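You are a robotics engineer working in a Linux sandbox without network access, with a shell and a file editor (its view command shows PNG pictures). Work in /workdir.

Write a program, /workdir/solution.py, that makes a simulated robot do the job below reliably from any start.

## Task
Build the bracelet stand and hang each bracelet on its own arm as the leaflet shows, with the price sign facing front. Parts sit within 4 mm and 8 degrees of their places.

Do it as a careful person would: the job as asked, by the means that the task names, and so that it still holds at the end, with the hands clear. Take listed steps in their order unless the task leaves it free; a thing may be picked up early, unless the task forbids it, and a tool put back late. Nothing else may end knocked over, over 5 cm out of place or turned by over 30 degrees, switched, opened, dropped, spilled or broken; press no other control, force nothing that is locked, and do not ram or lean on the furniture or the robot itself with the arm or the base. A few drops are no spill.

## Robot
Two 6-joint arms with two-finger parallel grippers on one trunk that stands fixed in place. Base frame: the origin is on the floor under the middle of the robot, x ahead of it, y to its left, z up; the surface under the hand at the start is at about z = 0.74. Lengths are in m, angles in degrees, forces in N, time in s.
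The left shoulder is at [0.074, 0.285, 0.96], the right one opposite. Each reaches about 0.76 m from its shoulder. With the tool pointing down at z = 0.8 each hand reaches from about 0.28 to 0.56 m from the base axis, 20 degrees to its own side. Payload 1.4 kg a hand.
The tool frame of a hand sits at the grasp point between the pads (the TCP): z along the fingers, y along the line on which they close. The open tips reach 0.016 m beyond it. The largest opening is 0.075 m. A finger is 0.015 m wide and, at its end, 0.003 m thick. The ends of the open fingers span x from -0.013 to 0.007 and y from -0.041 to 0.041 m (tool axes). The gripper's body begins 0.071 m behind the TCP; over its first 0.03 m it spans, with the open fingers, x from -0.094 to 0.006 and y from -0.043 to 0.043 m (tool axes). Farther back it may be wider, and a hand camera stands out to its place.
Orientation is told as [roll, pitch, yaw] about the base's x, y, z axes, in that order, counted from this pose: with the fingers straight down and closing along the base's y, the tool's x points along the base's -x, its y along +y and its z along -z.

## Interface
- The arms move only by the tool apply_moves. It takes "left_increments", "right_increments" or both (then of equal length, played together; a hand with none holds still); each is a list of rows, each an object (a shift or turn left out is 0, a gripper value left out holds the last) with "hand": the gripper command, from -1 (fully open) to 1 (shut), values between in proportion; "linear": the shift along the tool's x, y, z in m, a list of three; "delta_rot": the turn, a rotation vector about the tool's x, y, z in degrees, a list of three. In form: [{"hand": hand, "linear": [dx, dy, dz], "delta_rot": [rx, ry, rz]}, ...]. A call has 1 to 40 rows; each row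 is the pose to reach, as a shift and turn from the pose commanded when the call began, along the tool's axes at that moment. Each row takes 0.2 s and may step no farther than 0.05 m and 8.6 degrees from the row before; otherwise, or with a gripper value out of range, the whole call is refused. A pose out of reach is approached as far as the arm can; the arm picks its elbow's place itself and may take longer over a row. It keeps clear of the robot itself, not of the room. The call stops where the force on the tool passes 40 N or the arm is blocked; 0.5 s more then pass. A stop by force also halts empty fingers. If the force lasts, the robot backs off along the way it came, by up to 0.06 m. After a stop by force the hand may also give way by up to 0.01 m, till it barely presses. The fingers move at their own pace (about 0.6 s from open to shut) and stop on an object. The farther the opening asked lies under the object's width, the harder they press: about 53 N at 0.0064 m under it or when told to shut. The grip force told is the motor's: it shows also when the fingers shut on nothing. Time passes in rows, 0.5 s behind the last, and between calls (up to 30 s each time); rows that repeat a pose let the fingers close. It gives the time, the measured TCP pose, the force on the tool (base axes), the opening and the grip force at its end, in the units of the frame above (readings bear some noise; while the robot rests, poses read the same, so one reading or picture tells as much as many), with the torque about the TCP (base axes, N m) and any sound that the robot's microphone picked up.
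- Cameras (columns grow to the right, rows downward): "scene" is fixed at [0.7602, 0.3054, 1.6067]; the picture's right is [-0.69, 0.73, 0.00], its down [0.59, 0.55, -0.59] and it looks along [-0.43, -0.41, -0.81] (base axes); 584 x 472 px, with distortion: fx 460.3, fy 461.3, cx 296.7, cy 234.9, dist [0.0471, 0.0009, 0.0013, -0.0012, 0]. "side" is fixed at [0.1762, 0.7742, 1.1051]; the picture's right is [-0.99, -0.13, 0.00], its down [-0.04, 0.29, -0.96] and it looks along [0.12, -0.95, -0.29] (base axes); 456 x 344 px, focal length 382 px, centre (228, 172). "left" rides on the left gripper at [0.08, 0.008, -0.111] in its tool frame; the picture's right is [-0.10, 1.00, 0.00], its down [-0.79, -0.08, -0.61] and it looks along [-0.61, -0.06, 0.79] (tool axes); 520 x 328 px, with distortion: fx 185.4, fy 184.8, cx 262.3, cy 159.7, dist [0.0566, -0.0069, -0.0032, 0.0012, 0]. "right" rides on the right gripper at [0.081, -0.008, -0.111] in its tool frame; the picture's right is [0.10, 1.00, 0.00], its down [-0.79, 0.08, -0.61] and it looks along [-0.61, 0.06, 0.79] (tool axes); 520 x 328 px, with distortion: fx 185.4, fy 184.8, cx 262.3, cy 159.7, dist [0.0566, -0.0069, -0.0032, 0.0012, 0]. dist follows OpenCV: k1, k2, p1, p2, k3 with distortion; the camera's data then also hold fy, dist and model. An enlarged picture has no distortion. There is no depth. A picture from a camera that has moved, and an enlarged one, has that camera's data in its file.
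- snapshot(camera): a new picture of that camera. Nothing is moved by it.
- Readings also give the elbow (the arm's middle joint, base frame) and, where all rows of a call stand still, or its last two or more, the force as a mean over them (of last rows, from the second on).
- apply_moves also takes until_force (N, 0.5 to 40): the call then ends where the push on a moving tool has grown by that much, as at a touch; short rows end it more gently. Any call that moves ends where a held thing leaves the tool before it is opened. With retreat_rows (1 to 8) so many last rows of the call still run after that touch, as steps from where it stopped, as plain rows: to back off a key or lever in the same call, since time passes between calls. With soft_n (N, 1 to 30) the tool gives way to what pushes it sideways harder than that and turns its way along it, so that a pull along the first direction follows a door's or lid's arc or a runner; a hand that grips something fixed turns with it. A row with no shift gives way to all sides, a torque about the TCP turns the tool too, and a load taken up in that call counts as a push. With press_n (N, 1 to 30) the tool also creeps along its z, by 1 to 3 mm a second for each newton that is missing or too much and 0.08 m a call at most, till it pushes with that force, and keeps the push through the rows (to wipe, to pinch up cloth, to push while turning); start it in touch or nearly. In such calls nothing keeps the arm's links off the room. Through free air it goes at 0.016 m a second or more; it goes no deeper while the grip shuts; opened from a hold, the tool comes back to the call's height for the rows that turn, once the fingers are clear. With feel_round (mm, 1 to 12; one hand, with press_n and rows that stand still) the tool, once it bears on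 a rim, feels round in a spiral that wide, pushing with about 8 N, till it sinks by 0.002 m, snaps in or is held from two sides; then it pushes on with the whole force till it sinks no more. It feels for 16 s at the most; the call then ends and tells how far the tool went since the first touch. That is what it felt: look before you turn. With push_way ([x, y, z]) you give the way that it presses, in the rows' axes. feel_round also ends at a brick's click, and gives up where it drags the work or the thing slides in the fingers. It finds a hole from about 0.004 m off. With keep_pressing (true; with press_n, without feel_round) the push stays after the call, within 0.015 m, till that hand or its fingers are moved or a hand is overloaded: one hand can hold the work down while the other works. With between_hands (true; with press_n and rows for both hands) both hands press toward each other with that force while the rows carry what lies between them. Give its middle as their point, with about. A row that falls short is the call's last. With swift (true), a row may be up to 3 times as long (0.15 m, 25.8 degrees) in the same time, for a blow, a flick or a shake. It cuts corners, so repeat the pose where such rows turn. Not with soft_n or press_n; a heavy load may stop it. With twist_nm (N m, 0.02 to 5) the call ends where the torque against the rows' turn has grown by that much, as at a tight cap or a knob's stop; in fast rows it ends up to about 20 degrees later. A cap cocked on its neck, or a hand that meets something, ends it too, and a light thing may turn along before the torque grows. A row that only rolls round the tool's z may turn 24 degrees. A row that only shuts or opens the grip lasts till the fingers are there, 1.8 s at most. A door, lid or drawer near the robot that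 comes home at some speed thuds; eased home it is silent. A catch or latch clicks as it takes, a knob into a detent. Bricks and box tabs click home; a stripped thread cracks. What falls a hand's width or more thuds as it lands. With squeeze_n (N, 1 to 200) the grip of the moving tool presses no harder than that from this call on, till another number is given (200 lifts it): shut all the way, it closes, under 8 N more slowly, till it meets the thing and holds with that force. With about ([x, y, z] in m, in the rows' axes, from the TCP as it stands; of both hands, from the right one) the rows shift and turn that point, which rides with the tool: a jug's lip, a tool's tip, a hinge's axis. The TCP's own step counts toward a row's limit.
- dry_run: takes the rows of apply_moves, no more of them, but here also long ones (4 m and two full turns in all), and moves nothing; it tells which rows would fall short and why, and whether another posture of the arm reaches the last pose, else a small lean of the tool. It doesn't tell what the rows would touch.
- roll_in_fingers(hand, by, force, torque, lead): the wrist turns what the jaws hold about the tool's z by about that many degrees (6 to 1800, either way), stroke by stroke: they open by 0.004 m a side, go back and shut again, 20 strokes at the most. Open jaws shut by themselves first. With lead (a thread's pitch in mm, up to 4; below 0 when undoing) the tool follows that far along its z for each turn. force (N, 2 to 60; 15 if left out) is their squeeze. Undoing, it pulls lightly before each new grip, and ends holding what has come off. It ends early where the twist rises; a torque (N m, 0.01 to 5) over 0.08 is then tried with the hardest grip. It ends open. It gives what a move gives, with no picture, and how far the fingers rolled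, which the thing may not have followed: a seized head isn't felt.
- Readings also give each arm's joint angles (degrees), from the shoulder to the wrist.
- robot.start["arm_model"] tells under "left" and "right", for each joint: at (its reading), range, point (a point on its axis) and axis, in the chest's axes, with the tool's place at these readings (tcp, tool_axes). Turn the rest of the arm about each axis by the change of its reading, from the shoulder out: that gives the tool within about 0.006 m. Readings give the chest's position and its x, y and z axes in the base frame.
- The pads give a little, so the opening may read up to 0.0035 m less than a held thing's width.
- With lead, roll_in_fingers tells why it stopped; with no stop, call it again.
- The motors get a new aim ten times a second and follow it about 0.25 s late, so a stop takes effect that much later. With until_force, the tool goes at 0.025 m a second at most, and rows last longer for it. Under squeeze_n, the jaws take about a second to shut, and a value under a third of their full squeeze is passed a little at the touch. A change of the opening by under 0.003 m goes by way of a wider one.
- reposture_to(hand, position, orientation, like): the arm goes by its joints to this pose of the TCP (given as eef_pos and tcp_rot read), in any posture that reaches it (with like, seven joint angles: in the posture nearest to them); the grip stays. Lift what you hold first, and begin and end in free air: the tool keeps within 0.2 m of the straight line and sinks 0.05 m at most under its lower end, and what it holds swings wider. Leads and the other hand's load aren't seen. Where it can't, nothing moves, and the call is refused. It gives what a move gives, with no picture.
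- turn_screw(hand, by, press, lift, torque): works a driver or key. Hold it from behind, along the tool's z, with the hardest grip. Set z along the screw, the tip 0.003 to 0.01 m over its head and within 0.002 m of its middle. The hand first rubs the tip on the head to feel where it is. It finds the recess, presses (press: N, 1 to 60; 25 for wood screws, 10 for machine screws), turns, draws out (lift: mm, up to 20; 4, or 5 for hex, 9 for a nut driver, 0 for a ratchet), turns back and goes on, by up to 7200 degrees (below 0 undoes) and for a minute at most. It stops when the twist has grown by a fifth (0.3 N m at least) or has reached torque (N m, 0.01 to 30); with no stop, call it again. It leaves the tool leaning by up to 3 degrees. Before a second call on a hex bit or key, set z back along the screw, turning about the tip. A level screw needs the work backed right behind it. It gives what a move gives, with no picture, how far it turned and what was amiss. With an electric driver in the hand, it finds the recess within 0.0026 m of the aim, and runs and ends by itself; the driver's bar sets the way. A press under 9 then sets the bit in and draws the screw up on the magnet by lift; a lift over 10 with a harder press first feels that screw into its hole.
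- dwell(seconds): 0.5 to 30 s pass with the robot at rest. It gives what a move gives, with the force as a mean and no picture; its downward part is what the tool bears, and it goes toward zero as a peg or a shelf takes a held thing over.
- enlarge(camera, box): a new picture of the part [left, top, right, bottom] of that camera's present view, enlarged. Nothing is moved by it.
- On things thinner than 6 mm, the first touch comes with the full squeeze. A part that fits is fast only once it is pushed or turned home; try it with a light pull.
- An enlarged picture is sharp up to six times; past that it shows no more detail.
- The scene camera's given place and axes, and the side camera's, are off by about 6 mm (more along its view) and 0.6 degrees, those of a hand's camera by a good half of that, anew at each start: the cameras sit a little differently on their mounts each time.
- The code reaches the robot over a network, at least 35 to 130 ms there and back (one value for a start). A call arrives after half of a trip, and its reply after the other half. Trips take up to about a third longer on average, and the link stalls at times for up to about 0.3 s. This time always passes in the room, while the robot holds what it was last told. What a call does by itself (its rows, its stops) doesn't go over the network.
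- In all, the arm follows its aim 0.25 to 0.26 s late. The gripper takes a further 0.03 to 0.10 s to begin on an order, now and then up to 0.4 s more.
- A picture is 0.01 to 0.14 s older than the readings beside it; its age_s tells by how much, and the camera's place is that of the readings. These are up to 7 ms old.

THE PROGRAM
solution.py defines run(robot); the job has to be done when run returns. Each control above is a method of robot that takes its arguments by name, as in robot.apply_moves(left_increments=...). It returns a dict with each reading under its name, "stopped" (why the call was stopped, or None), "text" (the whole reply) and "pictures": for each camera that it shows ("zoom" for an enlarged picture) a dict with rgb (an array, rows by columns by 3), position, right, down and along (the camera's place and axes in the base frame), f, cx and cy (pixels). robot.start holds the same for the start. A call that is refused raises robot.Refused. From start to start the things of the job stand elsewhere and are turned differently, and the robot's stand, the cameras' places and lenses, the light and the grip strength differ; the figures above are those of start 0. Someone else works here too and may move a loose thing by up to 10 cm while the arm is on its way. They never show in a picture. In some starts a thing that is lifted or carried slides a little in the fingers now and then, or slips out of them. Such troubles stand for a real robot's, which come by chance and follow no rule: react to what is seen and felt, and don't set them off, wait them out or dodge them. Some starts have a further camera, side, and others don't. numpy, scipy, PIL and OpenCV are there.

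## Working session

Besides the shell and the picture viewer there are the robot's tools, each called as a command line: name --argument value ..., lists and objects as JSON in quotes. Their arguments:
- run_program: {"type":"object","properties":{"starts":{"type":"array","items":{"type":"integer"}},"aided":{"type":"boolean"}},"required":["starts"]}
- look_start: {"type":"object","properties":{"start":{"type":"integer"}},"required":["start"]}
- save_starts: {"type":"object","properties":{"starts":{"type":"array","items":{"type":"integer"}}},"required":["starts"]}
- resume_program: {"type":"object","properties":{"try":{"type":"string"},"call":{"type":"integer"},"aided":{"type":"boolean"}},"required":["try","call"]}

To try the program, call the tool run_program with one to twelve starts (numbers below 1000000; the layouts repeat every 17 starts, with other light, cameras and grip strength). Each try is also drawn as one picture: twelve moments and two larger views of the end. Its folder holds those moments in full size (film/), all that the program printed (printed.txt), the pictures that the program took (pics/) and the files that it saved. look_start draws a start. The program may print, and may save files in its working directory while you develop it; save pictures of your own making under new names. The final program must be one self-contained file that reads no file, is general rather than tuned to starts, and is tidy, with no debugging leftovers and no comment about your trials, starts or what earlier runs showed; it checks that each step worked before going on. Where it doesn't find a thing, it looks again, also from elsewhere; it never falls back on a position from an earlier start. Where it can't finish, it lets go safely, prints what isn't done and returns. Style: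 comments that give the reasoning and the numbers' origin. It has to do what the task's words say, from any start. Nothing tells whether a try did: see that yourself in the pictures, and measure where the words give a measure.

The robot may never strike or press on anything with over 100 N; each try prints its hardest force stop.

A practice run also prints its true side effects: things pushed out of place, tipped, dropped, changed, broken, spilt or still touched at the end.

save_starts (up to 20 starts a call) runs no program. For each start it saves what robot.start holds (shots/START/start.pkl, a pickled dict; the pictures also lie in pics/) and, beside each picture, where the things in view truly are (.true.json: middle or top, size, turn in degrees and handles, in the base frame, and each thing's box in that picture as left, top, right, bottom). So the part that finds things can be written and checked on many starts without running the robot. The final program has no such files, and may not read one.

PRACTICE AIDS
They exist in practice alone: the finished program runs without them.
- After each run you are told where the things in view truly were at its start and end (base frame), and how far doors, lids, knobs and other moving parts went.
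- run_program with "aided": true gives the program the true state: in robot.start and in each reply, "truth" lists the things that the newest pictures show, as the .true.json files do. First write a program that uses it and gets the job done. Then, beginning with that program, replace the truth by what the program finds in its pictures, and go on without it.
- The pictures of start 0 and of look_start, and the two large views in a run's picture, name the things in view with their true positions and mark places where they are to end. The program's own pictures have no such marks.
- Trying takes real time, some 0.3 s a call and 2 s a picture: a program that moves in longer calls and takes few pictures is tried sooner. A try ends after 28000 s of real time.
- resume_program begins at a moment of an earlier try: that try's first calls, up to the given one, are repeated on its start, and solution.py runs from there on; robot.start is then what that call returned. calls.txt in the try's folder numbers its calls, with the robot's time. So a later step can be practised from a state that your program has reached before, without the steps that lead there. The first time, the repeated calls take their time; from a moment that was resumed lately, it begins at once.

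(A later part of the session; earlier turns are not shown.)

```bash
cd /workdir; cat src/c*.py
```

```text
# ------------------------------------------------------------------------------------ what is where

class Node:
    """A pose that the filter estimates, relative to a parent node or to the robot's base."""

    def __init__(self, world, local, covariance, parent=None):
        self.world, self.local, self.parent = world, local, parent
        self.index = world.enter(self, covariance)

    @property
    def pose(self):
        return self.local if self.parent is None else self.parent.pose @ self.local

    def jacobian(self):
        """How the state's errors move this node, as a twist in the base frame."""
        J = self.world.zeros() if self.parent is None else self.parent.jacobian()
        J[:, self.index] += adjoint(self.pose)
        return J

    def correct(self, step):
        self.local = self.local @ from_twist(step[self.index])

    def loosen(self, covariance):
        self.world.P[self.index, self.index] += covariance

    def attach(self, parent):
        """Lets the node ride on another parent from now on, keeping all that is known of its pose."""
        pose, J = self.pose, self.jacobian()
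        if parent is not None:
            J -= parent.jacobian()
        self.world.replace(self.index, adjoint(inv(pose)) @ J)
        self.parent, self.local = parent, pose if parent is None else inv(parent.pose) @ pose

    def reframe(self, turn):
        """Counts the pose in a frame so turned, which a symmetric shape allows."""
        J = self.world.zeros()
        J[:, self.index] = adjoint(inv(turn))
        self.world.replace(self.index, J)
        self.local = self.local @ turn

    def put(self, local, covariance, parent=None):
        """Forgets the pose and starts anew from this one."""
        self.world.replace(self.index, self.world.zeros())
        self.parent, self.local = parent, local
        self.loosen(covariance)

    def relative(self, other):
        """Jacobian of this node's pose against another's, in this node's axes."""
        return adjoint(inv(self.pose)) @ (self.jacobian() - other.jacobian())


class Body(Node):
    """A thing of the scene. give is the covariance of the shift that a nudge or a slip might cause."""

    def __init__(self, world, kind, local=at(z=-1)):
        super().__init__(world, local, spread(0, 0))
        self.kind, self.shape, self.give = kind, SHAPES[kind], spread(0, 0)
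        world.bodies.append(self)

    @property
    def root(self):
        return self.parent.root if isinstance(self.parent, Body) else self

    def reframe(self, turn):
        super().reframe(turn)
        self.give = adjoint(inv(turn)) @ self.give @ adjoint(inv(turn)).T

    def put(self, local, covariance, parent=None):
        super().put(local, covariance, parent)
        self.give = covariance


class Fingertip:
    """A finger as a thing to be seen: matching it ties the hand's camera to the pads."""
    shape, kind = SHAPES["fingertip"], "fingertip"

    def __init__(self, arm, sign):
        self.arm, self.sign = arm, sign

    @property
    def pose(self):
        return self.arm.pose @ np.diag([1.0, self.sign, 1, 1]) @ at(y=self.arm.opening / 2)

    def relative(self, other):
        mirror = np.diag([1.0, self.sign, 1, self.sign, 1, self.sign])
        frame = self.arm.pose @ at(y=self.sign * self.arm.opening / 2)
        return mirror @ adjoint(inv(frame)) @ (self.arm.jacobian() - other.jacobian())


class Arm:
    """An arm as the filter sees it: true joint = reading + constant bias + wander - slack."""
    # In degrees, from pictures of a fixed thing in many postures: two standard deviations, how far a motor
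    # can turn before its link follows, and how much of that slack is left after a move.
    BIAS = np.array([0.7, 1.3, 1.0, 2.0, 1.5, 2.5])
    WANDER = np.array([0.2, 0.25, 0.25, 0.35, 0.3, 0.25])
    FREE_PLAY = np.array([0.16, 0.06, 0.08, 0.1, 0.16, 0.16])
    BACKLASH = np.array([0.09, 0, 0, 0, 0.055, 0.07])

    def __init__(self, world, name, reading):
        self.world, self.name, self.side = world, name, SIDES[name]
        self.bias, self.wander, self.slack = np.zeros((3, 6))
        self.index = world.enter(self, np.diag(np.radians(np.r_[self.BIAS, self.WANDER]) ** 2))
        self.wander_index = slice(self.index.start + 6, self.index.stop)
        self.q = self.seen_q = inverse(self.side, self.read_pose(reading))
        self.read(reading)
        self.held = None

    def read_pose(self, reading):
        roll, pitch, yaw = reading[self.name + "_tcp_rot"]
        return at(*reading[self.name + "_eef_pos"]) @ rz(yaw) @ ry(pitch) @ rx(roll) @ DOWN

    def read(self, reading):
        q = inverse(self.side, self.read_pose(reading))
        if not np.isnan(q).any():
            self.slack, self.q = np.clip(self.slack + q - self.q, -self.FREE_PLAY, self.FREE_PLAY), q
        self.opening = reading[self.name + "_grip_width"]
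        self.grip_force = reading[self.name + "_grip_force"]
        self.wrench = np.r_[reading[self.name + "_wrist_force"], reading[self.name + "_moment"]]
        self.pose = forward(self.side, self.angles)

    def age(self):
        """Forgets as much of the wander as the arm's travel since the last picture warrants."""
        keep = np.exp(-0.5 * (norm(self.q - self.seen_q) / 30) ** 2)
        fresh = self.WANDER ** 2 * (1 - keep ** 2) + np.minimum(abs(self.q - self.seen_q) / 3, 0.04) ** 2
        P, i = self.world.P, self.wander_index
        P[i] *= keep
        P[:, i] *= keep
        P[i, i] += np.diag(fresh + 0.004 ** 2) * np.radians(1) ** 2
        self.wander, self.seen_q = self.wander * keep, self.q
        self.pose = forward(self.side, self.angles)

    def loosen(self, share):
        self.world.P[self.wander_index, self.wander_index] += np.diag(np.radians(self.WANDER) ** 2) * share

    def jacobian(self):
        J = self.world.zeros()
        J[:, self.index] = np.tile(jacobian(self.side, self.angles), 2)
        return J

    def correct(self, step):
        step = np.degrees(step[self.index])
        self.bias, self.wander = self.bias + step[:6], self.wander + step[6:]
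        self.pose = forward(self.side, self.angles)

    @property
    def angles(self):
        return self.q + self.bias + self.wander - self.slack

    def balls(self):
        return arm_balls(self.side, self.angles, self.opening)


def camera_pose(picture):
    T = at(*picture["position"])
    u, _, v = np.linalg.svd(np.array([picture["right"], picture["down"], picture["along"]]).T)
    T[:3, :3] = u @ v
    return T


class World:
    """The Kalman filter over all nodes."""
    SIZE = 480

    def __init__(self, robot):
        self.robot, start = robot, robot.start
        self.P, self.owners = np.zeros((self.SIZE, self.SIZE)), [None] * self.SIZE
        self.bodies, self.views = [], []
        self.arms = [Hand(self, name, start) for name in SIDES]
        self.cameras, self.lenses = {}, start["pictures"]
        # The mounts' errors are those that the robot's description gives, largest along the view.
        for name, arm in zip((*SIDES, "scene"), (*self.arms, None)):
            picture = start["pictures"][name]
            self.cameras[name] = (
                Node(self, camera_pose(picture), spread([0.006, 0.006, 0.012], 0.6)) if arm is None else
                Node(self, inv(arm.read_pose(start)) @ camera_pose(picture), spread([0.003, 0.003, 0.005], 0.4), arm))

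    def call(self, control, **arguments):
        reply = getattr(self.robot, control)(**arguments)
        for arm in self.arms:
            if arm.name + "_eef_pos" in reply:
                arm.read(reply)
        return reply

    def zeros(self):
        return np.zeros((6, self.SIZE))

    def enter(self, owner, covariance):
        n = len(covariance)
        first = next(i for i in range(0, self.SIZE, 6) if not any(self.owners[i:i + n]))
        index = slice(first, first + n)
        self.owners[index] = [owner] * n
        self.P[index, index] = covariance
        return index

    def remove(self, node):
        for body in self.bodies:
            if body.parent is node:
                body.attach(node.parent)
        for group in (self.bodies, self.views):
            if node in group:
                group.remove(node)
        self.replace(node.index, self.zeros())
        self.owners[node.index] = [None] * 6

    def replace(self, index, J):
        """Makes the errors at index equal to J times the present errors."""
        rows = J @ self.P
        self.P[index], self.P[:, index] = rows, rows.T
        self.P[index, index] = rows @ J.T

    def update(self, A, S, solution, H):
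        """Takes in a fit of the quantities A @ state, which had the prior S and gained the information H."""
        PA = self.P @ A.T
        step = PA @ np.linalg.solve(S, solution)
        self.P -= PA @ np.linalg.solve(np.eye(len(S)) + H @ S, H) @ PA.T
        self.P = (self.P + self.P.T) / 2
        for owner in dict.fromkeys(self.owners):
            if owner is not None:
                owner.correct(step)

    def constrain(self, node, other, local, covariance):
        """Takes in that a node has about this pose in the frame of another."""
        A = node.relative(other)
        S, H = A @ self.P @ A.T + 1e-14 * np.eye(6), np.linalg.inv(covariance)
        miss = to_twist(inv(node.pose) @ other.pose @ local)
        self.update(A, S, S @ np.linalg.solve(S + covariance, miss), H)

    def snapshot(self):
        return self.P.copy(), [(owner, dict(vars(owner))) for owner in dict.fromkeys(self.owners) if owner]

    def restore(self, snapshot):
        self.P = snapshot[0].copy()
        for owner, state in snapshot[1]:
            vars(owner).update(state)

    def doubt(self, node, other):
        """Covariance of a node's pose against another's."""
        A = node.relative(other)
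        return A @ self.P @ A.T


# ------------------------------------------------------------------------------------------ pictures

class View(Node):
    """An undistorted picture. Taken off its camera, it stays in the filter and serves for things found later."""

    def __init__(self, world, name, picture):
        for arm in world.arms:
            arm.age()
        camera = world.cameras[name]
        super().__init__(world, EYE, spread(0.0001, 0.015), camera)
        self.name, self.matched = name, {}
        self.rgb, self.f = np.ascontiguousarray(picture["rgb"]), picture["f"]
        self.centre = np.array([picture["cx"], picture["cy"]])
        self.size = np.array(self.rgb.shape[1::-1])
        # The arms as they stood, in the camera's frame; another arm's place is known less well.
        to_camera, self.blinds, balls = inv(self.pose), [], []
        for arm in world.arms:
            own = camera.parent is arm
            self.blinds += [(SHAPES["finger"], to_camera @ Fingertip(arm, sign).pose, 0.0012 if own else 0.003)
                            for sign in (1, -1)] + [(SHAPES["palm"], to_camera @ arm.pose, 0.003)]
            if not own:
                balls.append(np.c_[apply(to_camera, arm.balls()), RADII][:PALM.start + 7])
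        self.blinds.append((SHAPES["trunk"], to_camera, 0.006))
        self.balls = np.vstack(balls)
        world.views.append(self)

    def pixels(self, points):
        return points[..., :2] / np.maximum(points[..., 2:], 1e-3) * self.f + self.centre

    def shows(self, points, things, robot=True):
        """Whether points in the camera's frame are in the picture, with no (shape, pose, grow) before them."""
        u = self.pixels(points)
        index = np.flatnonzero((points[:, 2] > 0.02) & (u > 3).all(1) & (u < self.size - 4).all(1))
        if robot:
            index = index[~behind_balls(points[index], np.zeros(3), self.balls[:, :3], self.balls[:, 3])]
        for shape, T, grow in things + self.blinds * robot:
            back = inv(T)
            index = index[~shape.hides(apply(back, points[index]), back[:3, 3], grow)]
        shown = np.zeros(len(points), bool)
        shown[index] = True
        return shown

    def trace(self, shape, T, things, robot=True):
        """Points 4 pixels apart on a shape's visible edges: in its frame, in the picture, and their normals."""
        edges = shape.outline(inv(T)[:3, 3])
        seen = apply(T, edges)
        depths = np.maximum(seen[:, :2, 2], 0.03).prod(1)
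        lengths = norm(np.cross(seen[:, 0], seen[:, 1]), axis=1) / depths * self.f / 4
        ends = np.cumsum(lengths)
        marks = np.arange(0.5, ends[-1])
        i = np.searchsorted(ends, marks)
        points = edges[i, 1] + ((ends[i] - marks) / lengths[i])[:, None] * (edges[i, 0] - edges[i, 1])
        shown = self.shows(apply(T, points), things + [(shape, T, -2e-4)], robot)
        points, i = points[shown], i[shown]
        u = self.pixels(apply(T, points))
        along = self.pixels(apply(T, points + 1e-3 * (edges[i, 1] - edges[i, 0]))) - u
        normals = along[:, ::-1] * [-1, 1] / (norm(along, axis=1)[:, None] + 1e-12)
        outward = (normals * (u - self.pixels(seen[i, 2]))).sum(1, keepdims=True) > 0
        return points, u, np.where(outward, normals, -normals)

    def edges_near(self, u, normals, reach, dark):
        """Offsets and weights of the five strongest edges along each normal; if dark, only out of black."""
        steps = np.arange(-reach - 2, reach + 2.1, 0.5)
        across = u[:, None] + steps[:, None] * normals[:, None]
        along = (normals[:, ::-1] * [-1, 1])[:, None]
        profile = sum(cv2.remap(self.rgb, (across + k * along).astype(np.float32), None, cv2.INTER_LINEAR,
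                                borderMode=cv2.BORDER_REPLICATE).astype(np.float32) for k in (-1.3, 0, 1.3))
        profile = np.log(profile / 3 + 20)
        slope = 2 * gaussian_filter1d(profile, 1.4, axis=1, order=1, mode="nearest")
        g = norm(slope, axis=2)
        if dark:
            g *= (slope.sum(2) > 0) & (np.roll(profile[..., 0], 6, 1) < np.log(125))
        peaks = np.where((g[:, 1:-1] > g[:, :-2]) & (g[:, 1:-1] >= g[:, 2:]), g[:, 1:-1], 0)
        rows, i = np.arange(len(g))[:, None], np.argsort(-peaks, 1)[:, :5]
        a, b, c = g[rows, i], g[rows, i + 1], g[rows, i + 2]
        strength = peaks[rows, i] ** 2
        # Wood grain and noise stay under some 5 % a pixel.
        return steps[i + 1] + 0.25 * np.clip((a - c) / (a - 2 * b + c - 1e-9), -2, 2), strength / (strength + 0.06 ** 2)

    @cached_property
    def clear(self):
        """Mask of the pixels that the robot leaves free, and the table's points under every third pixel."""
        u = np.stack(np.meshgrid(*[np.arange(1, n, 3) for n in self.size]), -1)
        rays = np.c_[(u.reshape(-1, 2) - self.centre) / self.f, np.ones(u.size // 2)]
        points = rays * np.clip((TABLE - self.pose[2, 3]) / np.minimum(rays @ self.pose[2, :3], -1e-3), 0, 2)[:, None]
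        return self.shows(points, []).reshape(u.shape[:2]), apply(self.pose, points).reshape(*u.shape[:2], 3)

    @cached_property
    def paints(self):
        """For each paint, how likely each pixel shows it (0 to 255)."""
        free, ground = self.clear
        levels = np.log(cv2.GaussianBlur(self.rgb, (0, 0), 0.6).astype(np.float32) + 8)
        # Most of the work area is bare table, whose colour tells the exposure and the cast.
        work = free & (abs(ground[..., 0] - 0.5) < 0.19) & (abs(ground[..., 1] + 0.05) < 0.6)
        sample = levels[1::3, 1::3][work if work.sum() > 50 else free]
        redness = sample[:, 0] - sample[:, 1]
        yellow = (redness < 0.33) & (sample[:, 1] - sample[:, 2] > 0.17) & (sample[:, 1] > np.median(sample[:, 1]) - 0.1)
        levels -= np.median(sample[yellow] if yellow.sum() > 20 else sample, 0)
        light, red, blue = levels.mean(2), levels[..., 0] - levels[..., 1], levels[..., 2] - levels[..., 1]
        odds = {}
        for paint, l, r, b, r_slope, b_slope, *sigmas in PAINTS:
            sl, sr, sb = (1.25 * x + 0.006 for x in sigmas)
            d = light - l
            far = (d / sl) ** 2 + ((red - r - r_slope * d) / sr) ** 2 + ((blue - b - b_slope * d) / sb) ** 2
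            odds[paint] = odds.get(paint, 0) + (1 + far / 5) ** -4 / (sl * sr * sb)
        total = sum(odds.values()) + 0.3
        return {paint: (255 * p / total).astype(np.uint8) for paint, p in odds.items()}

    def covers(self, body):
        """Mask of the pixels that a body covers, a little widened."""
        mask = np.zeros(self.rgb.shape[:2], np.uint8)
        for piece in (p for solid in body.shape.solids for p in solid.pieces):
            corners = apply(inv(self.pose) @ body.pose, piece)
            if corners[:, 2].min() > 0.02:
                cv2.fillConvexPoly(mask, cv2.convexHull(self.pixels(corners).round().astype(np.int32)), 1)
        return cv2.dilate(mask, np.ones((5, 5), np.uint8)) > 0


# Colours against the table's, as logarithms, measured under many lights: brightness, red over green,
# blue over green, how the last two change with brightness, and the three standard deviations.
PAINTS = [("table", 0.00, 0.00, 0.00, -0.12, 0.20, 0.11, 0.02, 0.04),
          ("wood", -0.84, 0.30, -0.22, -0.18, 0.34, 0.32, 0.04, 0.07),
          ("wood", -0.38, 0.23, -0.05, -0.18, 0.35, 0.17, 0.03, 0.05),
          ("linen", 0.12, -0.08, 0.20, -0.14, 0.19, 0.18, 0.02, 0.03),
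          ("tray", -0.44, 0.11, -0.03, -0.17, 0.29, 0.28, 0.03, 0.07),
          ("dark", -0.72, 0.09, 0.14, -0.17, 0.40, 0.25, 0.03, 0.06),
          ("pink", -0.30, 0.32, 0.38, -0.16, 0.21, 0.28, 0.06, 0.11),
          ("orange", -0.65, 0.33, -0.59, -0.16, 0.52, 0.32, 0.05, 0.21),
          ("green", -0.73, -0.59, -0.26, -0.03, 0.34, 0.27, 0.20, 0.07),
          ("blue", -0.73, -0.30, 0.94, -0.16, -0.04, 0.30, 0.12, 0.16),
          ("red", -0.87, 0.78, 0.09, -0.39, 0.31, 0.34, 0.19, 0.12),
          ("black", -1.25, 0.01, 0.17, -0.14, 0.14, 0.40, 0.07, 0.15)]


class Match:
    """Fits the poses of some bodies to the edges in one view, within what the filter allows.

    Each body has seven unknowns: its twist against the camera, and by how many pixels its outline is
    too wide. The last keeps blur and rounded corners from being read as a change of distance.
    support is the share of each outline that lies on an edge, length its number of points. weakest is
    that share among the points that tell of one motion, for the worst motion: a post that has slid along
    itself still has most of its outline on edges, but not its ends.
    """

    def __init__(self, view, bodies, tries=1, enough=0.85):
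        world = view.world
        self.view, self.bodies = view, bodies
        to_camera = inv(view.pose)
        self.poses = [to_camera @ b.pose for b in bodies]
        self.others = [(b.shape, to_camera @ b.pose, 0.0015) for b in world.bodies if b not in bodies]
        self.A = np.vstack([np.vstack([b.relative(view), np.zeros(world.SIZE)]) for b in bodies])
        # No shape is true to better than some 0.1 mm (a finger's slopes to some degrees), and no picture
        # to better than a part of a pixel.
        noise = []
        for body, T in zip(bodies, self.poses):
            pixel = norm(T[:3, 3]) / view.f
            shift = 1e-4 + 0.3 * pixel
            tilt = 0.04 if isinstance(body, Fingertip) else shift / body.shape.radius
            noise += [shift] * 3 + [tilt] * 3 + [0.3 + 1.2e-4 / pixel]
        self.S = self.A @ world.P @ self.A.T + np.diag(noise) ** 2
        self.prior = np.linalg.inv(self.S)
        best = None
        # A fit from afar may catch on the wrong edges, so a poor one is tried again from other guesses.
        for attempt in range(tries):
            self.x = np.linalg.cholesky(self.S) @ RANDOM.normal(size=len(self.S)) * (attempt > 0)
            self.support, self.weakest, self.length = np.zeros((3, len(bodies)))
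            self.blur = 0
            for narrow in (0.5 if attempt else 1, 0.25, 0):
                self.sweep(narrow)
            merit = self.score - 0.003 * self.x @ self.prior @ self.x
            if best is None or merit > best[0]:
                best = merit, self.x, self.H, self.support, self.weakest, self.length
            if best[0] > enough or self.blur < 1.5:
                break
        _, self.x, self.H, self.support, self.weakest, self.length = best

    @property
    def quality(self):
        return 0.6 * self.support + 0.4 * self.weakest

    @property
    def score(self):
        return self.quality @ self.length / (self.length.sum() + 4)

    def moved(self, k):
        return self.poses[k] @ from_twist(self.x[7 * k:7 * k + 6])

    def slopes(self, T, points, normals):
        """Pixels of the points, and how a twist and a widening move them along their normals."""
        c = apply(T, points)
        g = (np.c_[normals, -(normals * c[:, :2]).sum(1) / c[:, 2]] * self.view.f / c[:, 2:]) @ T[:3, :3]
        return self.view.pixels(c), np.c_[g, np.cross(points, g), np.ones(len(g))]

    def sweep(self, narrow):
        """Finds the edges near the present outlines and settles on them, from coarse to fine."""
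        view, found = self.view, {}
        things = [(b.shape, self.moved(k), -2e-4) for k, b in enumerate(self.bodies)]
        for k, body in enumerate(self.bodies):
            T, block, tip = things[k][1], slice(7 * k, 7 * k + 7), isinstance(body, Fingertip)
            points, u, normals = view.trace(body.shape, T, self.others + things[:k] + things[k + 1:], not tip)
            keep = points[:, 2] > -0.012 if tip else np.ones(len(points), bool)
            self.length[k], self.support[k], self.weakest[k] = keep.sum(), 0, 0
            if keep.sum() >= 8:
                points, u, normals = points[keep], u[keep], normals[keep]
                J = self.slopes(T, points, normals)[1]
                sigma = np.clip(narrow * np.sqrt(((J @ self.S[block, block]) * J).sum(1).mean()), 1.0, 14)
                found[k] = (points, u, normals, sigma, *view.edges_near(u, normals, int(2.5 * sigma) + 1, tip))
                self.blur = max(self.blur, sigma)
        for share in np.linspace(1, 0, 6):
            self.H, pull = 0 * self.S, np.zeros(len(self.S))
            for k, (points, u, normals, sigma, offsets, weights) in found.items():
                block, width = slice(7 * k, 7 * k + 7), max(0.7, 1.3 * sigma * 0.35 ** (1 - share))
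                now, J = self.slopes(self.moved(k), points, normals)
                misses = offsets - (((now - u) * normals).sum(1) + self.x[7 * k + 6])[:, None]
                w = weights * np.exp(-0.5 * (misses / width) ** 2)
                total = w.sum(1)
                trust = total / (total + 0.3)
                if not share:
                    self.rate(k, J[:, :6], trust > 0.35)
                # Neighbouring points err alike, so each counts as less sharp than it is.
                Jw = J.T * trust / (1.5 * width) ** 2
                self.H[block, block], pull[block] = Jw @ J, Jw @ ((w * misses).sum(1) / (total + 1e-9))
            self.x = self.x + np.linalg.solve(self.H + self.prior, pull - self.prior @ self.x)

    def rate(self, k, J, on):
        # Two points' worth of trust is given to every motion, so that one which barely shows doesn't count.
        scale = self.view.f / norm(apply(self.poses[k], [self.bodies[k].shape.middle]))
        floor = 2 * np.diag(np.repeat([scale, scale * self.bodies[k].shape.radius], 3) ** 2)
        self.support[k] = on.mean()
        self.weakest[k] = eigh(J[on].T @ J[on] + floor, J.T @ J + floor, eigvals_only=True)[0]

    def commit(self):
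        self.view.world.update(self.A, self.S, self.x, self.H)
        self.view.matched = {**self.view.matched, **dict(zip(self.bodies, zip(self.support, self.weakest, self.length)))}
```

```bash
cd /workdir; cat src/d*.py src/e*.py
```

```text
# ------------------------------------------------------------------------------------- finding things

GRID = 0.004
WORK_AREA = (0.12, 0.96, -0.76, 0.64)
FIXTURES = ("leaflet", "carton")


class Evidence:
    """How well some views agree that a place holds a paint that no known thing accounts for."""

    def __init__(self, views, area, without=None):
        self.xs, self.ys = np.arange(*area[:2], GRID), np.arange(*area[2:], GRID)
        self.views, self.layers, self.images = views, {}, {}
        self.slim = without is not None and without.shape.draw is not None
        self.covers = [[(b, v.covers(b)) for b in v.world.bodies if b is not without] for v in views]

    def image(self, k, paint):
        """Two channels: the paint's likelihood times the pixel's weight, and that weight."""
        if (k, paint) not in self.images:
            view = self.views[k]
            p = view.paints[paint]
            weight = cv2.resize(view.clear[0].astype(np.uint8) * 255, None, fx=3, fy=3, interpolation=cv2.INTER_NEAREST)
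            weight = np.pad(weight, (0, 2))[:p.shape[0], :p.shape[1]]
            for body, mask in self.covers[k]:
                alike = any(s.paint == paint for s in body.shape.solids)
                weight[mask] = 0 if alike else np.minimum(weight[mask], p[mask])
            self.images[k, paint] = np.dstack([cv2.multiply(p, weight, scale=1 / 255), weight])
        return self.images[k, paint]

    def layer(self, paint, z):
        z = round(z / 0.005) * 0.005
        if (paint, z) not in self.layers:
            total = np.zeros((len(self.ys), len(self.xs), 2), np.float32)
            cells = np.array([[GRID, 0, self.xs[0]], [0, GRID, self.ys[0]], [0, 0, z], [0, 0, 1]])
            for k, view in enumerate(self.views):
                to_camera = inv(view.pose)[:3] @ cells
                lens = np.array([[view.f, 0, view.centre[0]], [0, view.f, view.centre[1]], [0, 0, 1]])
                seen = cv2.warpPerspective(self.image(k, paint), lens @ to_camera, total.shape[1::-1],
                                           flags=cv2.INTER_LINEAR | cv2.WARP_INVERSE_MAP)
                depth = to_camera[2, 0] * np.arange(len(self.xs)) + to_camera[2, 1] * np.arange(len(self.ys))[:, None]
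                total += seen * (depth + to_camera[2, 2] > 0.03)[..., None]
            layer = total[..., 0] / (total[..., 1] + 180)
            # No part is 5 cm thick, so a broad patch of its colour is wall or floor.
            self.layers[paint, z] = cv2.morphologyEx(layer, cv2.MORPH_TOPHAT, np.ones((13, 13))) if self.slim else layer
        return self.layers[paint, z]

    def score(self, shape, pose):
        places = apply(pose, [p for _, p in shape.spots])
        i = np.clip(np.searchsorted(self.xs, places[:, 0] - GRID / 2), 0, len(self.xs) - 1)
        j = np.clip(np.searchsorted(self.ys, places[:, 1] - GRID / 2), 0, len(self.ys) - 1)
        return np.mean([self.layer(paint, z)[row, column]
                        for (paint, _), z, row, column in zip(shape.spots, places[:, 2], j, i)])

    def candidates(self, shape, rest, count, swing=180):
        """The best (score, pose) for a shape in a resting pose, over all places and headings."""
        spots = apply(rest, [p for _, p in shape.spots])
        pad = int(abs(spots[:, :2]).max() * 1.5 / GRID) + 1
        layers = [np.pad(self.layer(paint, z), pad) for (paint, _), z in zip(shape.spots, spots[:, 2])]
        rows, columns = len(self.ys), len(self.xs)
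        best, heading = np.zeros((rows, columns)), np.zeros((rows, columns))
        for yaw in np.arange(-swing, swing, np.clip(2 * GRID / shape.radius * 57, 4, 12) // 2 * 2):
            steps = pad + np.round(apply(rz(yaw), spots)[:, :2] / GRID).astype(int)
            score = sum(layer[j:j + rows, i:i + columns] for layer, (i, j) in zip(layers, steps)) / len(layers)
            heading[score > best] = yaw
            best = np.maximum(best, score)
        peaks = np.argwhere((best == maximum_filter(best, max(7, int(shape.radius / GRID / 3)))) & (best > 0.15))
        found = [(best[j, i], at(self.xs[i], self.ys[j]) @ rz(heading[j, i]) @ rest) for j, i in peaks]
        return sorted(found, key=lambda c: -c[0])[:count]


def resting(pose, shift, degrees, rock=0.2):
    """Covariance, in its own axes, of a thing that lies on a level surface."""
    A = adjoint(inv(at(*pose[:3, 3])) @ pose)
    return A.T @ spread([shift, shift, 0.0003], [rock, rock, degrees]) @ A


def in_sight(view, body):
    """Roughly how many pixels of the body's outline a view could show."""
    spots = apply(inv(view.pose) @ body.pose, [p for _, p in body.shape.spots])
    return view.shows(spots, []).mean() * body.shape.radius * view.f / norm(spots.mean(0))


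def confirm(body, views, most=5, tries=4):
    """Fits a body in the views that show it best; gives the share of its outlines that lie on edges."""
    ranked = sorted(((in_sight(v, body), v) for v in views if body not in v.matched), key=lambda r: -r[0])
    found = total = 0
    for size, view in ranked[:most]:
        if size > 3:
            match = Match(view, [body], tries)
            found, total = found + match.support[0] * match.length[0], total + match.length[0]
            if match.support[0] > 0.6:
                match.commit()
    return found / (total + 8)


def best_guess(body, views, guesses, most=4, tries=4):
    """Puts the body at the best of some (colour score, pose, covariance, parent); gives its edge support."""
    world = body.world
    before, best = world.snapshot(), (0, 0, None)
    for colour, *guess in guesses:
        if colour + 1 > best[0]:
            body.put(*guess)
            for view in views:
                view.matched = {b: m for b, m in view.matched.items() if b is not body}
            support = confirm(body, views, most, tries)
            if colour + support > best[0]:
                best = colour + support, support, world.snapshot()
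            world.restore(before)
    if best[2] is not None:
        world.restore(best[2])
    return best[1]


def guesses_for(body, evidence, anyhow):
    """Likely places of a body, best first: (colour score, pose, covariance, parent).

    Unless anyhow, it is taken to stand as it was laid out.
    """
    kind, shape, guesses = body.kind, body.shape, []
    others = [b for b in body.world.bodies if b is not body]
    if kind in FIXTURES:
        # These face the robot. Their colours are those of the wall and the table, so only edges tell.
        return [(score / 3, pose, spread([0.015, 0.03, 0.0003], [0.2, 0.2, 4]), None)
                for score, pose in evidence.candidates(shape, at(z=TABLE), 10, 16)]
    for rack in (b for b in others if b.kind == "rack"):
        for seat in RACK_SEATS.get(kind, ()):
            if all(gap(b.pose, rack.pose @ seat)[0] > 0.01 for b in others):
                # The sign has play in its slot, and the cone may face any way.
                guesses.append((evidence.score(shape, rack.pose @ seat) + 0.15, seat,
                                spread(0.0005, [2.0 if kind == "sign" else 0.4, 0.4, 0.7]), rack))
    slabs = [b for b in others if b.kind in ("base", "rack")]
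    for level in (TABLE, TABLE + 0.025)[:1 + anyhow]:
        for rest in shape.rests if anyhow else shape.rests[:1]:
            for score, pose in evidence.candidates(shape, at(z=level) @ rest, 1 if kind == "base" else 3):
                middle = apply(pose, [shape.middle])[0]
                borne = any(b.shape.distance(apply(inv(b.pose), [[*middle[:2], TABLE + 0.01]])) < 0 for b in slabs)
                # Colours alone tell neither an end from the other nor the turn of so slim a thing as a post.
                upright = kind in POSTS and abs(pose[2, 2]) > 0.9
                yaws = (0, 30, 60) if upright else (0, 180) if kind in ("base", "rack") else (0,)
                for yaw in yaws * (borne == (level > TABLE)):
                    turned = at(*middle) @ rz(yaw) @ at(*-middle) @ pose
                    covariance = resting(turned, 0.003 + shape.radius / 16, 12 if upright else 4)
                    if kind in BRACELETS:
                        covariance += spread(0.0007, [2, 6, 0])
                    guesses.append((score, turned, covariance, None))
    return sorted(guesses, key=lambda g: -g[0])[:12]


# --------------------------------------------------------------------------------------------- moving

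class Trouble(Exception):
    """A step did not work. The job looks at how things stand and tries again."""


class Balls:
    """Part of an arm as an obstacle for the other."""

    def __init__(self, centres, radii):
        self.centres, self.radii, self.middle = centres, radii, centres.mean(0)
        self.radius = (norm(centres - self.middle, axis=1) + radii).max()

    def distance(self, points):
        return (cdist(points, self.centres) - self.radii).min(1)

    def hides(self, points, eye, grow):
        return behind_balls(points, eye, self.centres, self.radii + grow)


class Friction:
    """The band of leads (aim minus reading, degrees) in which an arm's joints stand still.

    Its middle and half width follow the gravity moment on each joint; the factors were fitted to some
    hundred small moves. A Kalman filter learns this arm's departures from them and the load's weight.
    """
    MASSES = {1: (0.9, [0, 0, 0.2]), 2: (0.8, [0.18, 0, 0.05]), 6: (1.0, [-0.044, 0, -0.11])}
    SAG = np.array([0, 0.33, 0.41, 0.2, 0, 0])
    HALF, PER_MOMENT = np.array([0.57, 0.26, 0.55, 0.8, 0.76, 0.8]), np.array([0, 1.72, 1.12, 3, 3, 0])
    # N m for each degree of lead.
    STIFFNESS = np.array([1.4, 1.4, 1.4, 0.17, 0.17, 0.17])

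    def __init__(self, arm):
        self.arm, self.trim, self.P = arm, np.zeros(13), np.diag([0.08] * 6 + [0.12] * 6 + [0.0]) ** 2

    def load(self, weight):
        self.trim[12], self.P[12], self.P[:, 12] = weight, 0, 0
        self.P[12, 12] = (0.3 * weight) ** 2

    def lead(self, q, way):
        """The lead under which the joints move this way (0 for rest), and how it depends on the trim."""
        frames, J, held = links(self.arm.side, q), jacobian(self.arm.side, q), self.arm.held

        def moments(T, point):
            return J.T @ np.r_[UP, np.cross(apply(T, [point])[0], UP)]

        gravity = sum(mass * moments(frames[k], point) * (np.arange(6) <= k) for k, (mass, point) in self.MASSES.items())
        load = moments(frames[6] @ held.local, held.shape.middle) if held else np.zeros(6)
        H = np.c_[np.eye(6), np.diag(way), load / self.STIFFNESS]
        return self.SAG * gravity + way * (self.HALF + self.PER_MOMENT * abs(gravity)) + H @ self.trim, H

    def learn(self, q, way, lead, travel):
        """Takes in the leads that a free move ended with."""
        self.P[:12, :12] += np.eye(12) * (0.015 ** 2 + min(0.002 * norm(travel), 0.06) ** 2)
        expected, H = self.lead(q, way)
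        # Each command is carried out with some 0.5 mm and 0.13 degrees of noise.
        spill = np.linalg.pinv(adjoint(inv(forward(self.arm.side, q))) @ jacobian(self.arm.side, q), 0.005) * 57.3
        used = way != 0
        H, miss = H[used], (lead - expected)[used]
        S = H @ self.P @ H.T + (spill @ spread(0.0005, 0.13) @ spill.T + 0.07 ** 2 * np.eye(6))[used][:, used]
        if used.any() and miss @ np.linalg.solve(S, miss) < 30:
            gain = np.linalg.solve(S, H @ self.P).T
            self.trim, self.P = self.trim + gain @ miss, self.P - gain @ H @ self.P


class Hand(Arm):
    """An arm under command. All poses and joint angles given to it are true ones, not readings."""
    # How far the hand moves for each degree of a joint, roughly.
    LEVER = np.radians([0.5, 0.5, 0.45, 0.27, 0.2, 0.12])

    def __init__(self, world, name, reading):
        super().__init__(world, name, reading)
        self.command, self.friction, self.width = self.read_pose(reading), Friction(self), 0

    @property
    def other(self):
        return next(arm for arm in self.world.arms if arm is not self)

    def load(self, part):
        self.held = part
        self.friction.load(part.shape.weight if part else 0)

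    def grips(self):
        """Empty fingers shut to nothing; the thinnest part, the sign, keeps them over 1 mm apart."""
        return self.opening > 0.0007

    def play(self, poses, grip=None, rehearse=False):
        """Commands these poses, a row each, with more rows where a step is over the robot's limits."""
        steps = [self.command]
        for pose in poses:
            last, twist = steps[-1], to_twist(inv(steps[-1]) @ pose)
            n = int(max(norm(twist[:3]) / 0.048, np.degrees(norm(twist[3:])) / 8.3)) + 1
            steps += [last @ from_twist(twist * i / n) for i in range(1, n + 1)]
        for first in range(1, len(steps), 40):
            twists = [to_twist(inv(self.command) @ pose) for pose in steps[first:first + 40]]
            rows = [{"linear": t[:3].tolist(), "delta_rot": np.degrees(t[3:]).tolist()} for t in twists]
            if grip is not None:
                rows[0]["hand"] = float(np.clip(1 - 2 * grip / FULL_OPEN, -1, 1))
            arguments = {self.name + "_increments": rows}
            if rehearse and "short by" in self.world.call("dry_run", **arguments)["text"]:
                raise Trouble(f"the {self.name} arm would meet the robot's body")
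            reply = self.world.call("apply_moves", **arguments)
            self.command = self.command @ from_twist(twists[-1])
            fault = reply["stopped"] or next((key for key in reply if "out of reach" in key), None)
            if fault:
                self.resume()
                raise Trouble(f"{self.name} arm: {fault}")

    def resume(self):
        """After a stop the command is known no more; it is near where the arm has come to rest."""
        self.command = forward(self.side, self.q + self.friction.lead(self.q, np.zeros(6))[0])
        self.friction.P[:6, :6] += np.diag(Friction.HALF / 2) ** 2

    def grip(self, opening):
        self.play([self.command] * 2, opening)

    def drive(self, path, push=None, grip=None):
        """Takes the joints through path, a row each, with their friction and backlash made up for.

        A move into touch has push: for each row the wrench (base axes, about the origin) to be exerted.
        """
        path = np.vstack([self.angles, path])
        # Each row aims ahead the way that its joint will go next. A joint with nowhere to go is let be.
        ways = np.zeros(path.shape)
        for k in range(len(path)):
            ahead = np.vstack([path[k + 1:] - path[k], np.zeros(6)])
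            moves = abs(ahead) > 0.04
            ways[k] = np.where(moves.any(0), np.sign(ahead[moves.argmax(0), range(6)]), ways[k - 1] * (k > 0))
        readings = path - self.bias - self.wander + np.where(ways, self.BACKLASH * ways, self.slack)
        aims = readings + [self.friction.lead(q, way)[0] for q, way in zip(readings, ways)]
        if push is not None:
            aims[1:] += [jacobian(self.side, q).T @ w / Friction.STIFFNESS for q, w in zip(path[1:], push)]
        start = self.q
        # The joints get time to take up the slack and to arrive; then the lead is taken off, lest they creep.
        rest = readings[-1] + self.friction.lead(readings[-1], np.zeros(6))[0]
        easing = np.linspace(aims[-1], rest, 2 if push is None else 2 + int(norm(push[-1][:3]) / 4))
        # Near its own body the robot is asked first, since a move that it cuts short loses the command.
        near = arm_room(arm_balls(self.side, aims, self.opening), [(SHAPES["trunk"], EYE)], 0).min() < 0.02
        self.play(forward(self.side, np.vstack([aims[0], aims, aims[-1], easing])), grip, near or headroom(aims).min() < 0)
        moved = (ways[-1] != 0) & ((ways[-1] * (self.q - start) > 0.1) | (np.ptp(readings, axis=0) > 1))
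        self.slack = np.where(moved, self.BACKLASH * ways[-1], self.slack)
        self.pose = forward(self.side, self.angles)
        if push is None:
            self.friction.learn(self.q, ways[-1], aims[-1] - self.q, self.q - start)

    def reach(self, poses):
        q = inverse(self.side, poses)
        if (headroom(q) < -2).any():
            raise Trouble(f"{self.name} arm: pose out of reach")
        return q

    def slide(self, *poses, step=0.004, force=None, point=None):
        """Moves straight from pose to pose; if a force is given, a point of the load exerts it by the end."""
        path = self.reach(np.vstack([line(a, b, step) for a, b in zip((self.pose,) + poses, poses)]))
        if force is None:
            return self.drive(path)
        # A force builds up by 2 N a row.
        shares = np.linspace(0, 1, 2 + int(norm(force) / 2))[1:]
        self.drive(np.vstack([path] + [path[-1]] * len(shares)),
                   np.outer(np.r_[np.zeros(len(path)), shares], np.r_[force, np.cross(point, force)]))

    def posture_for(self, goal, tip, askew):
        """Joint angles that put a point of the tool's frame where a goal pose has it.

        Wrist joints that are right within askew degrees are left as they stand.
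        """
        q = self.reach(goal)
        q[3:] = np.where(abs(q - self.angles) > askew, q, self.angles)[3:]
        for _ in range(2):
            J, point = jacobian(self.side, q)[:, :3], apply(forward(self.side, q), [tip])[0]
            q[:3] += np.degrees(np.linalg.solve(J[:3] + np.cross(J[3:].T, point).T, apply(goal, [tip])[0] - point))
        return q

    def dip(self, tip):
        """The joint steps that lower a point of the tool's frame by a metre with the shoulder alone."""
        x, y, _ = apply(inv(links(self.side, self.angles * [1, 0, 0, 0, 0, 0])[1]) @ self.pose, [tip])[0]
        return np.array([0, np.degrees(1 / x), 0, 0, 0, 0])

    def line_up(self, goal, tip, height, askew):
        """Nudges the joints till the shoulder alone, lowering tip by height, would complete the way to a goal.

        A move of all joints ends 1 to 2 mm off, but a joint that is let be stays put. So each is nudged
        only while it reads wrong; 0.06 degrees of yaw or elbow are some 0.4 mm. Tells whether any moved.
        """
        extra = np.zeros(6)
        for count in range(15):
            step = self.posture_for(goal, tip, askew) - height * self.dip(tip) - self.angles
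            off, before = abs(step) > [0.06, 0.45, 0.06, askew, askew, askew], self.q
            if not off.any():
                break
            self.drive([self.angles + off * (step + np.sign(step) * extra)])
            extra = np.where(off & (abs(self.q - before) < 0.02), extra + 0.05, extra / 2)
            print("    nudge", (step * off * 100).round(), ((self.q - before) * 100).round())
        return count > 0

    def lower(self, tip, by):
        path = self.angles + np.linspace(0, by, 2 + int(abs(by) / 0.002))[1:, None] * self.dip(tip)
        self.drive(path, 0 * path)

    def obstacles(self, *without):
        """Everything that this arm must not touch. The other arm's links are given 15 mm more."""
        centres = self.other.balls()
        groups = (slice(0, 5), slice(5, PALM.start), PALM, FINGERS)
        return ([(SHAPES["trunk"], EYE)]
                + [(b.shape, b.pose) for b in self.world.bodies if b not in without and b is not self.held]
                + [(Balls(centres[g], RADII[g] + more), EYE) for g, more in zip(groups, (0.015, 0.015, 0.006, 0))])

    def room(self, q, obstacles, opening=None, loaded=True):
        """The least gap that the arm and its load keep in each of these postures."""
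        points, radii = arm_balls(self.side, q, self.opening if opening is None else opening), RADII
        room = arm_room(points, obstacles)
        if loaded and self.held:
            balls = self.held.shape.balls
            load = apply(forward(self.side, q) @ self.held.local, balls[:, :3])
            own = norm(load[:, :, None] - points[:, None, :PALM.start - 4], axis=3) - radii[:PALM.start - 4]
            room = np.minimum(np.minimum(room, clearance(load, balls[:, 3], obstacles)), own.min((1, 2)) - 0.015)
        return room

    def between(self, a, b, step=0.008):
        return np.linspace(a, b, int(norm((b - a) * self.LEVER) / step) + 2)

    def route(self, goal, obstacles, opening, margin):
        """Corners of a way to the goal that keeps a margin, or near its ends what these allow; else None."""
        ends = np.array([self.angles, goal])
        hands, spare = forward(self.side, ends), self.room(ends, obstacles, opening) - 0.001

        def free(a, b):
            q = self.between(a, b)
            distance, angle = gap(forward(self.side, q)[:, None], hands)
            need = np.minimum(spare + 12 * margin * (distance + angle / 600), margin).min(1)
            return all((self.room(q[k], obstacles, opening) >= need[k]).all() for k in (slice(0, None, 5), slice(None)))

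        def onward(branch):
            pose = forward(self.side, branch[-1])
            size = choice([0.03, 0.08, 0.16])
            shift = size * (RANDOM.normal(0, 0.45, 3) + [0, 0, uniform()] - uniform() * pose[:3, 2])
            q = inverse(self.side, at(*shift) @ pose)
            return q + uniform() ** 2 * 3 * size * (ends.mean(0) - q + RANDOM.normal(0, 25, 6))

        if free(*ends):
            return list(ends)
        # Two trees grow from the ends, mostly upward and backward, till a straight way joins them.
        trees = [[[ends[0]]], [[ends[1]]]]
        for i in range(500):
            mine, theirs = trees[i % 2], trees[1 - i % 2]
            branch = mine[RANDOM.integers(len(mine))]
            q = onward(branch)
            if headroom(q) > 0 and free(branch[-1], q):
                mine.append(branch + [q])
                nearest = min(theirs, key=lambda b: norm((b[-1] - q) * self.LEVER) * uniform(1, 2))
                if free(q, nearest[-1]):
                    corners = (mine[-1] + nearest[::-1])[::1 - 2 * (i % 2)]
                    way = [0]
                    while way[-1] < len(corners) - 1:
                        way.append(next(k for k in range(len(corners) - 1, way[-1], -1)
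                                        if k == way[-1] + 1 or free(corners[way[-1]], corners[k])))
                    return [corners[k] for k in way]
        return None

    def travel(self, pose, grip=None, without=(), short=0.0):
        """Goes to a pose, or to so far short of it, round all obstacles: the nearer they are, the more slowly."""
        goal, obstacles = self.reach(pose), self.obstacles(*without)
        opening = self.opening if grip is None else grip
        corners = self.route(goal, obstacles, opening, 0.022) or self.route(goal, obstacles, opening, 0.008)
        if corners is None:
            raise Trouble(f"{self.name} arm: no free way")
        q = np.vstack([self.between(a, b, 0.003)[1:] for a, b in zip(corners, corners[1:])])
        q = q[:1 + np.flatnonzero(np.r_[True, gap(forward(self.side, q[1:]), pose)[0] >= short])[-1]]
        steps = norm(np.diff(np.vstack([corners[0], q]), axis=0) * self.LEVER, axis=1)
        gone = np.cumsum(steps)
        pace = np.clip(1.5 * self.room(q, obstacles, opening) - 0.005, 0.005, 0.025 if self.held else 0.04)
        pace = np.minimum(pace, 0.004 + 0.5 * np.minimum(gone, gone[-1] - gone))
        pace = (pace + 0.4 * abs(gone[:, None] - gone)).min(1)
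        rows = np.cumsum(steps / pace)
        marks = np.linspace(0, rows[-1], int(rows[-1]) + 2)[1:]
        self.drive(np.array([np.interp(marks, rows, column) for column in q.T]).T, grip=grip)

    def back_off(self):
        """Leaves a tight place the way that is safe there: a part is lifted, empty fingers are drawn back."""
        if self.room(self.angles[None], self.obstacles())[0] < 0.004 and not (self.held and self.held.kind in BRACELETS):
            pose = at(z=0.03) @ self.pose if self.held else self.pose @ at(z=-0.03)
            with suppress(Trouble):
                self.slide(pose)

    def park(self):
        pose = tool(0.2, 0.5 * self.side, 1.05, 50 * self.side, 15)
        if gap(self.pose, pose)[0] > 0.04:
            self.travel(pose)
```

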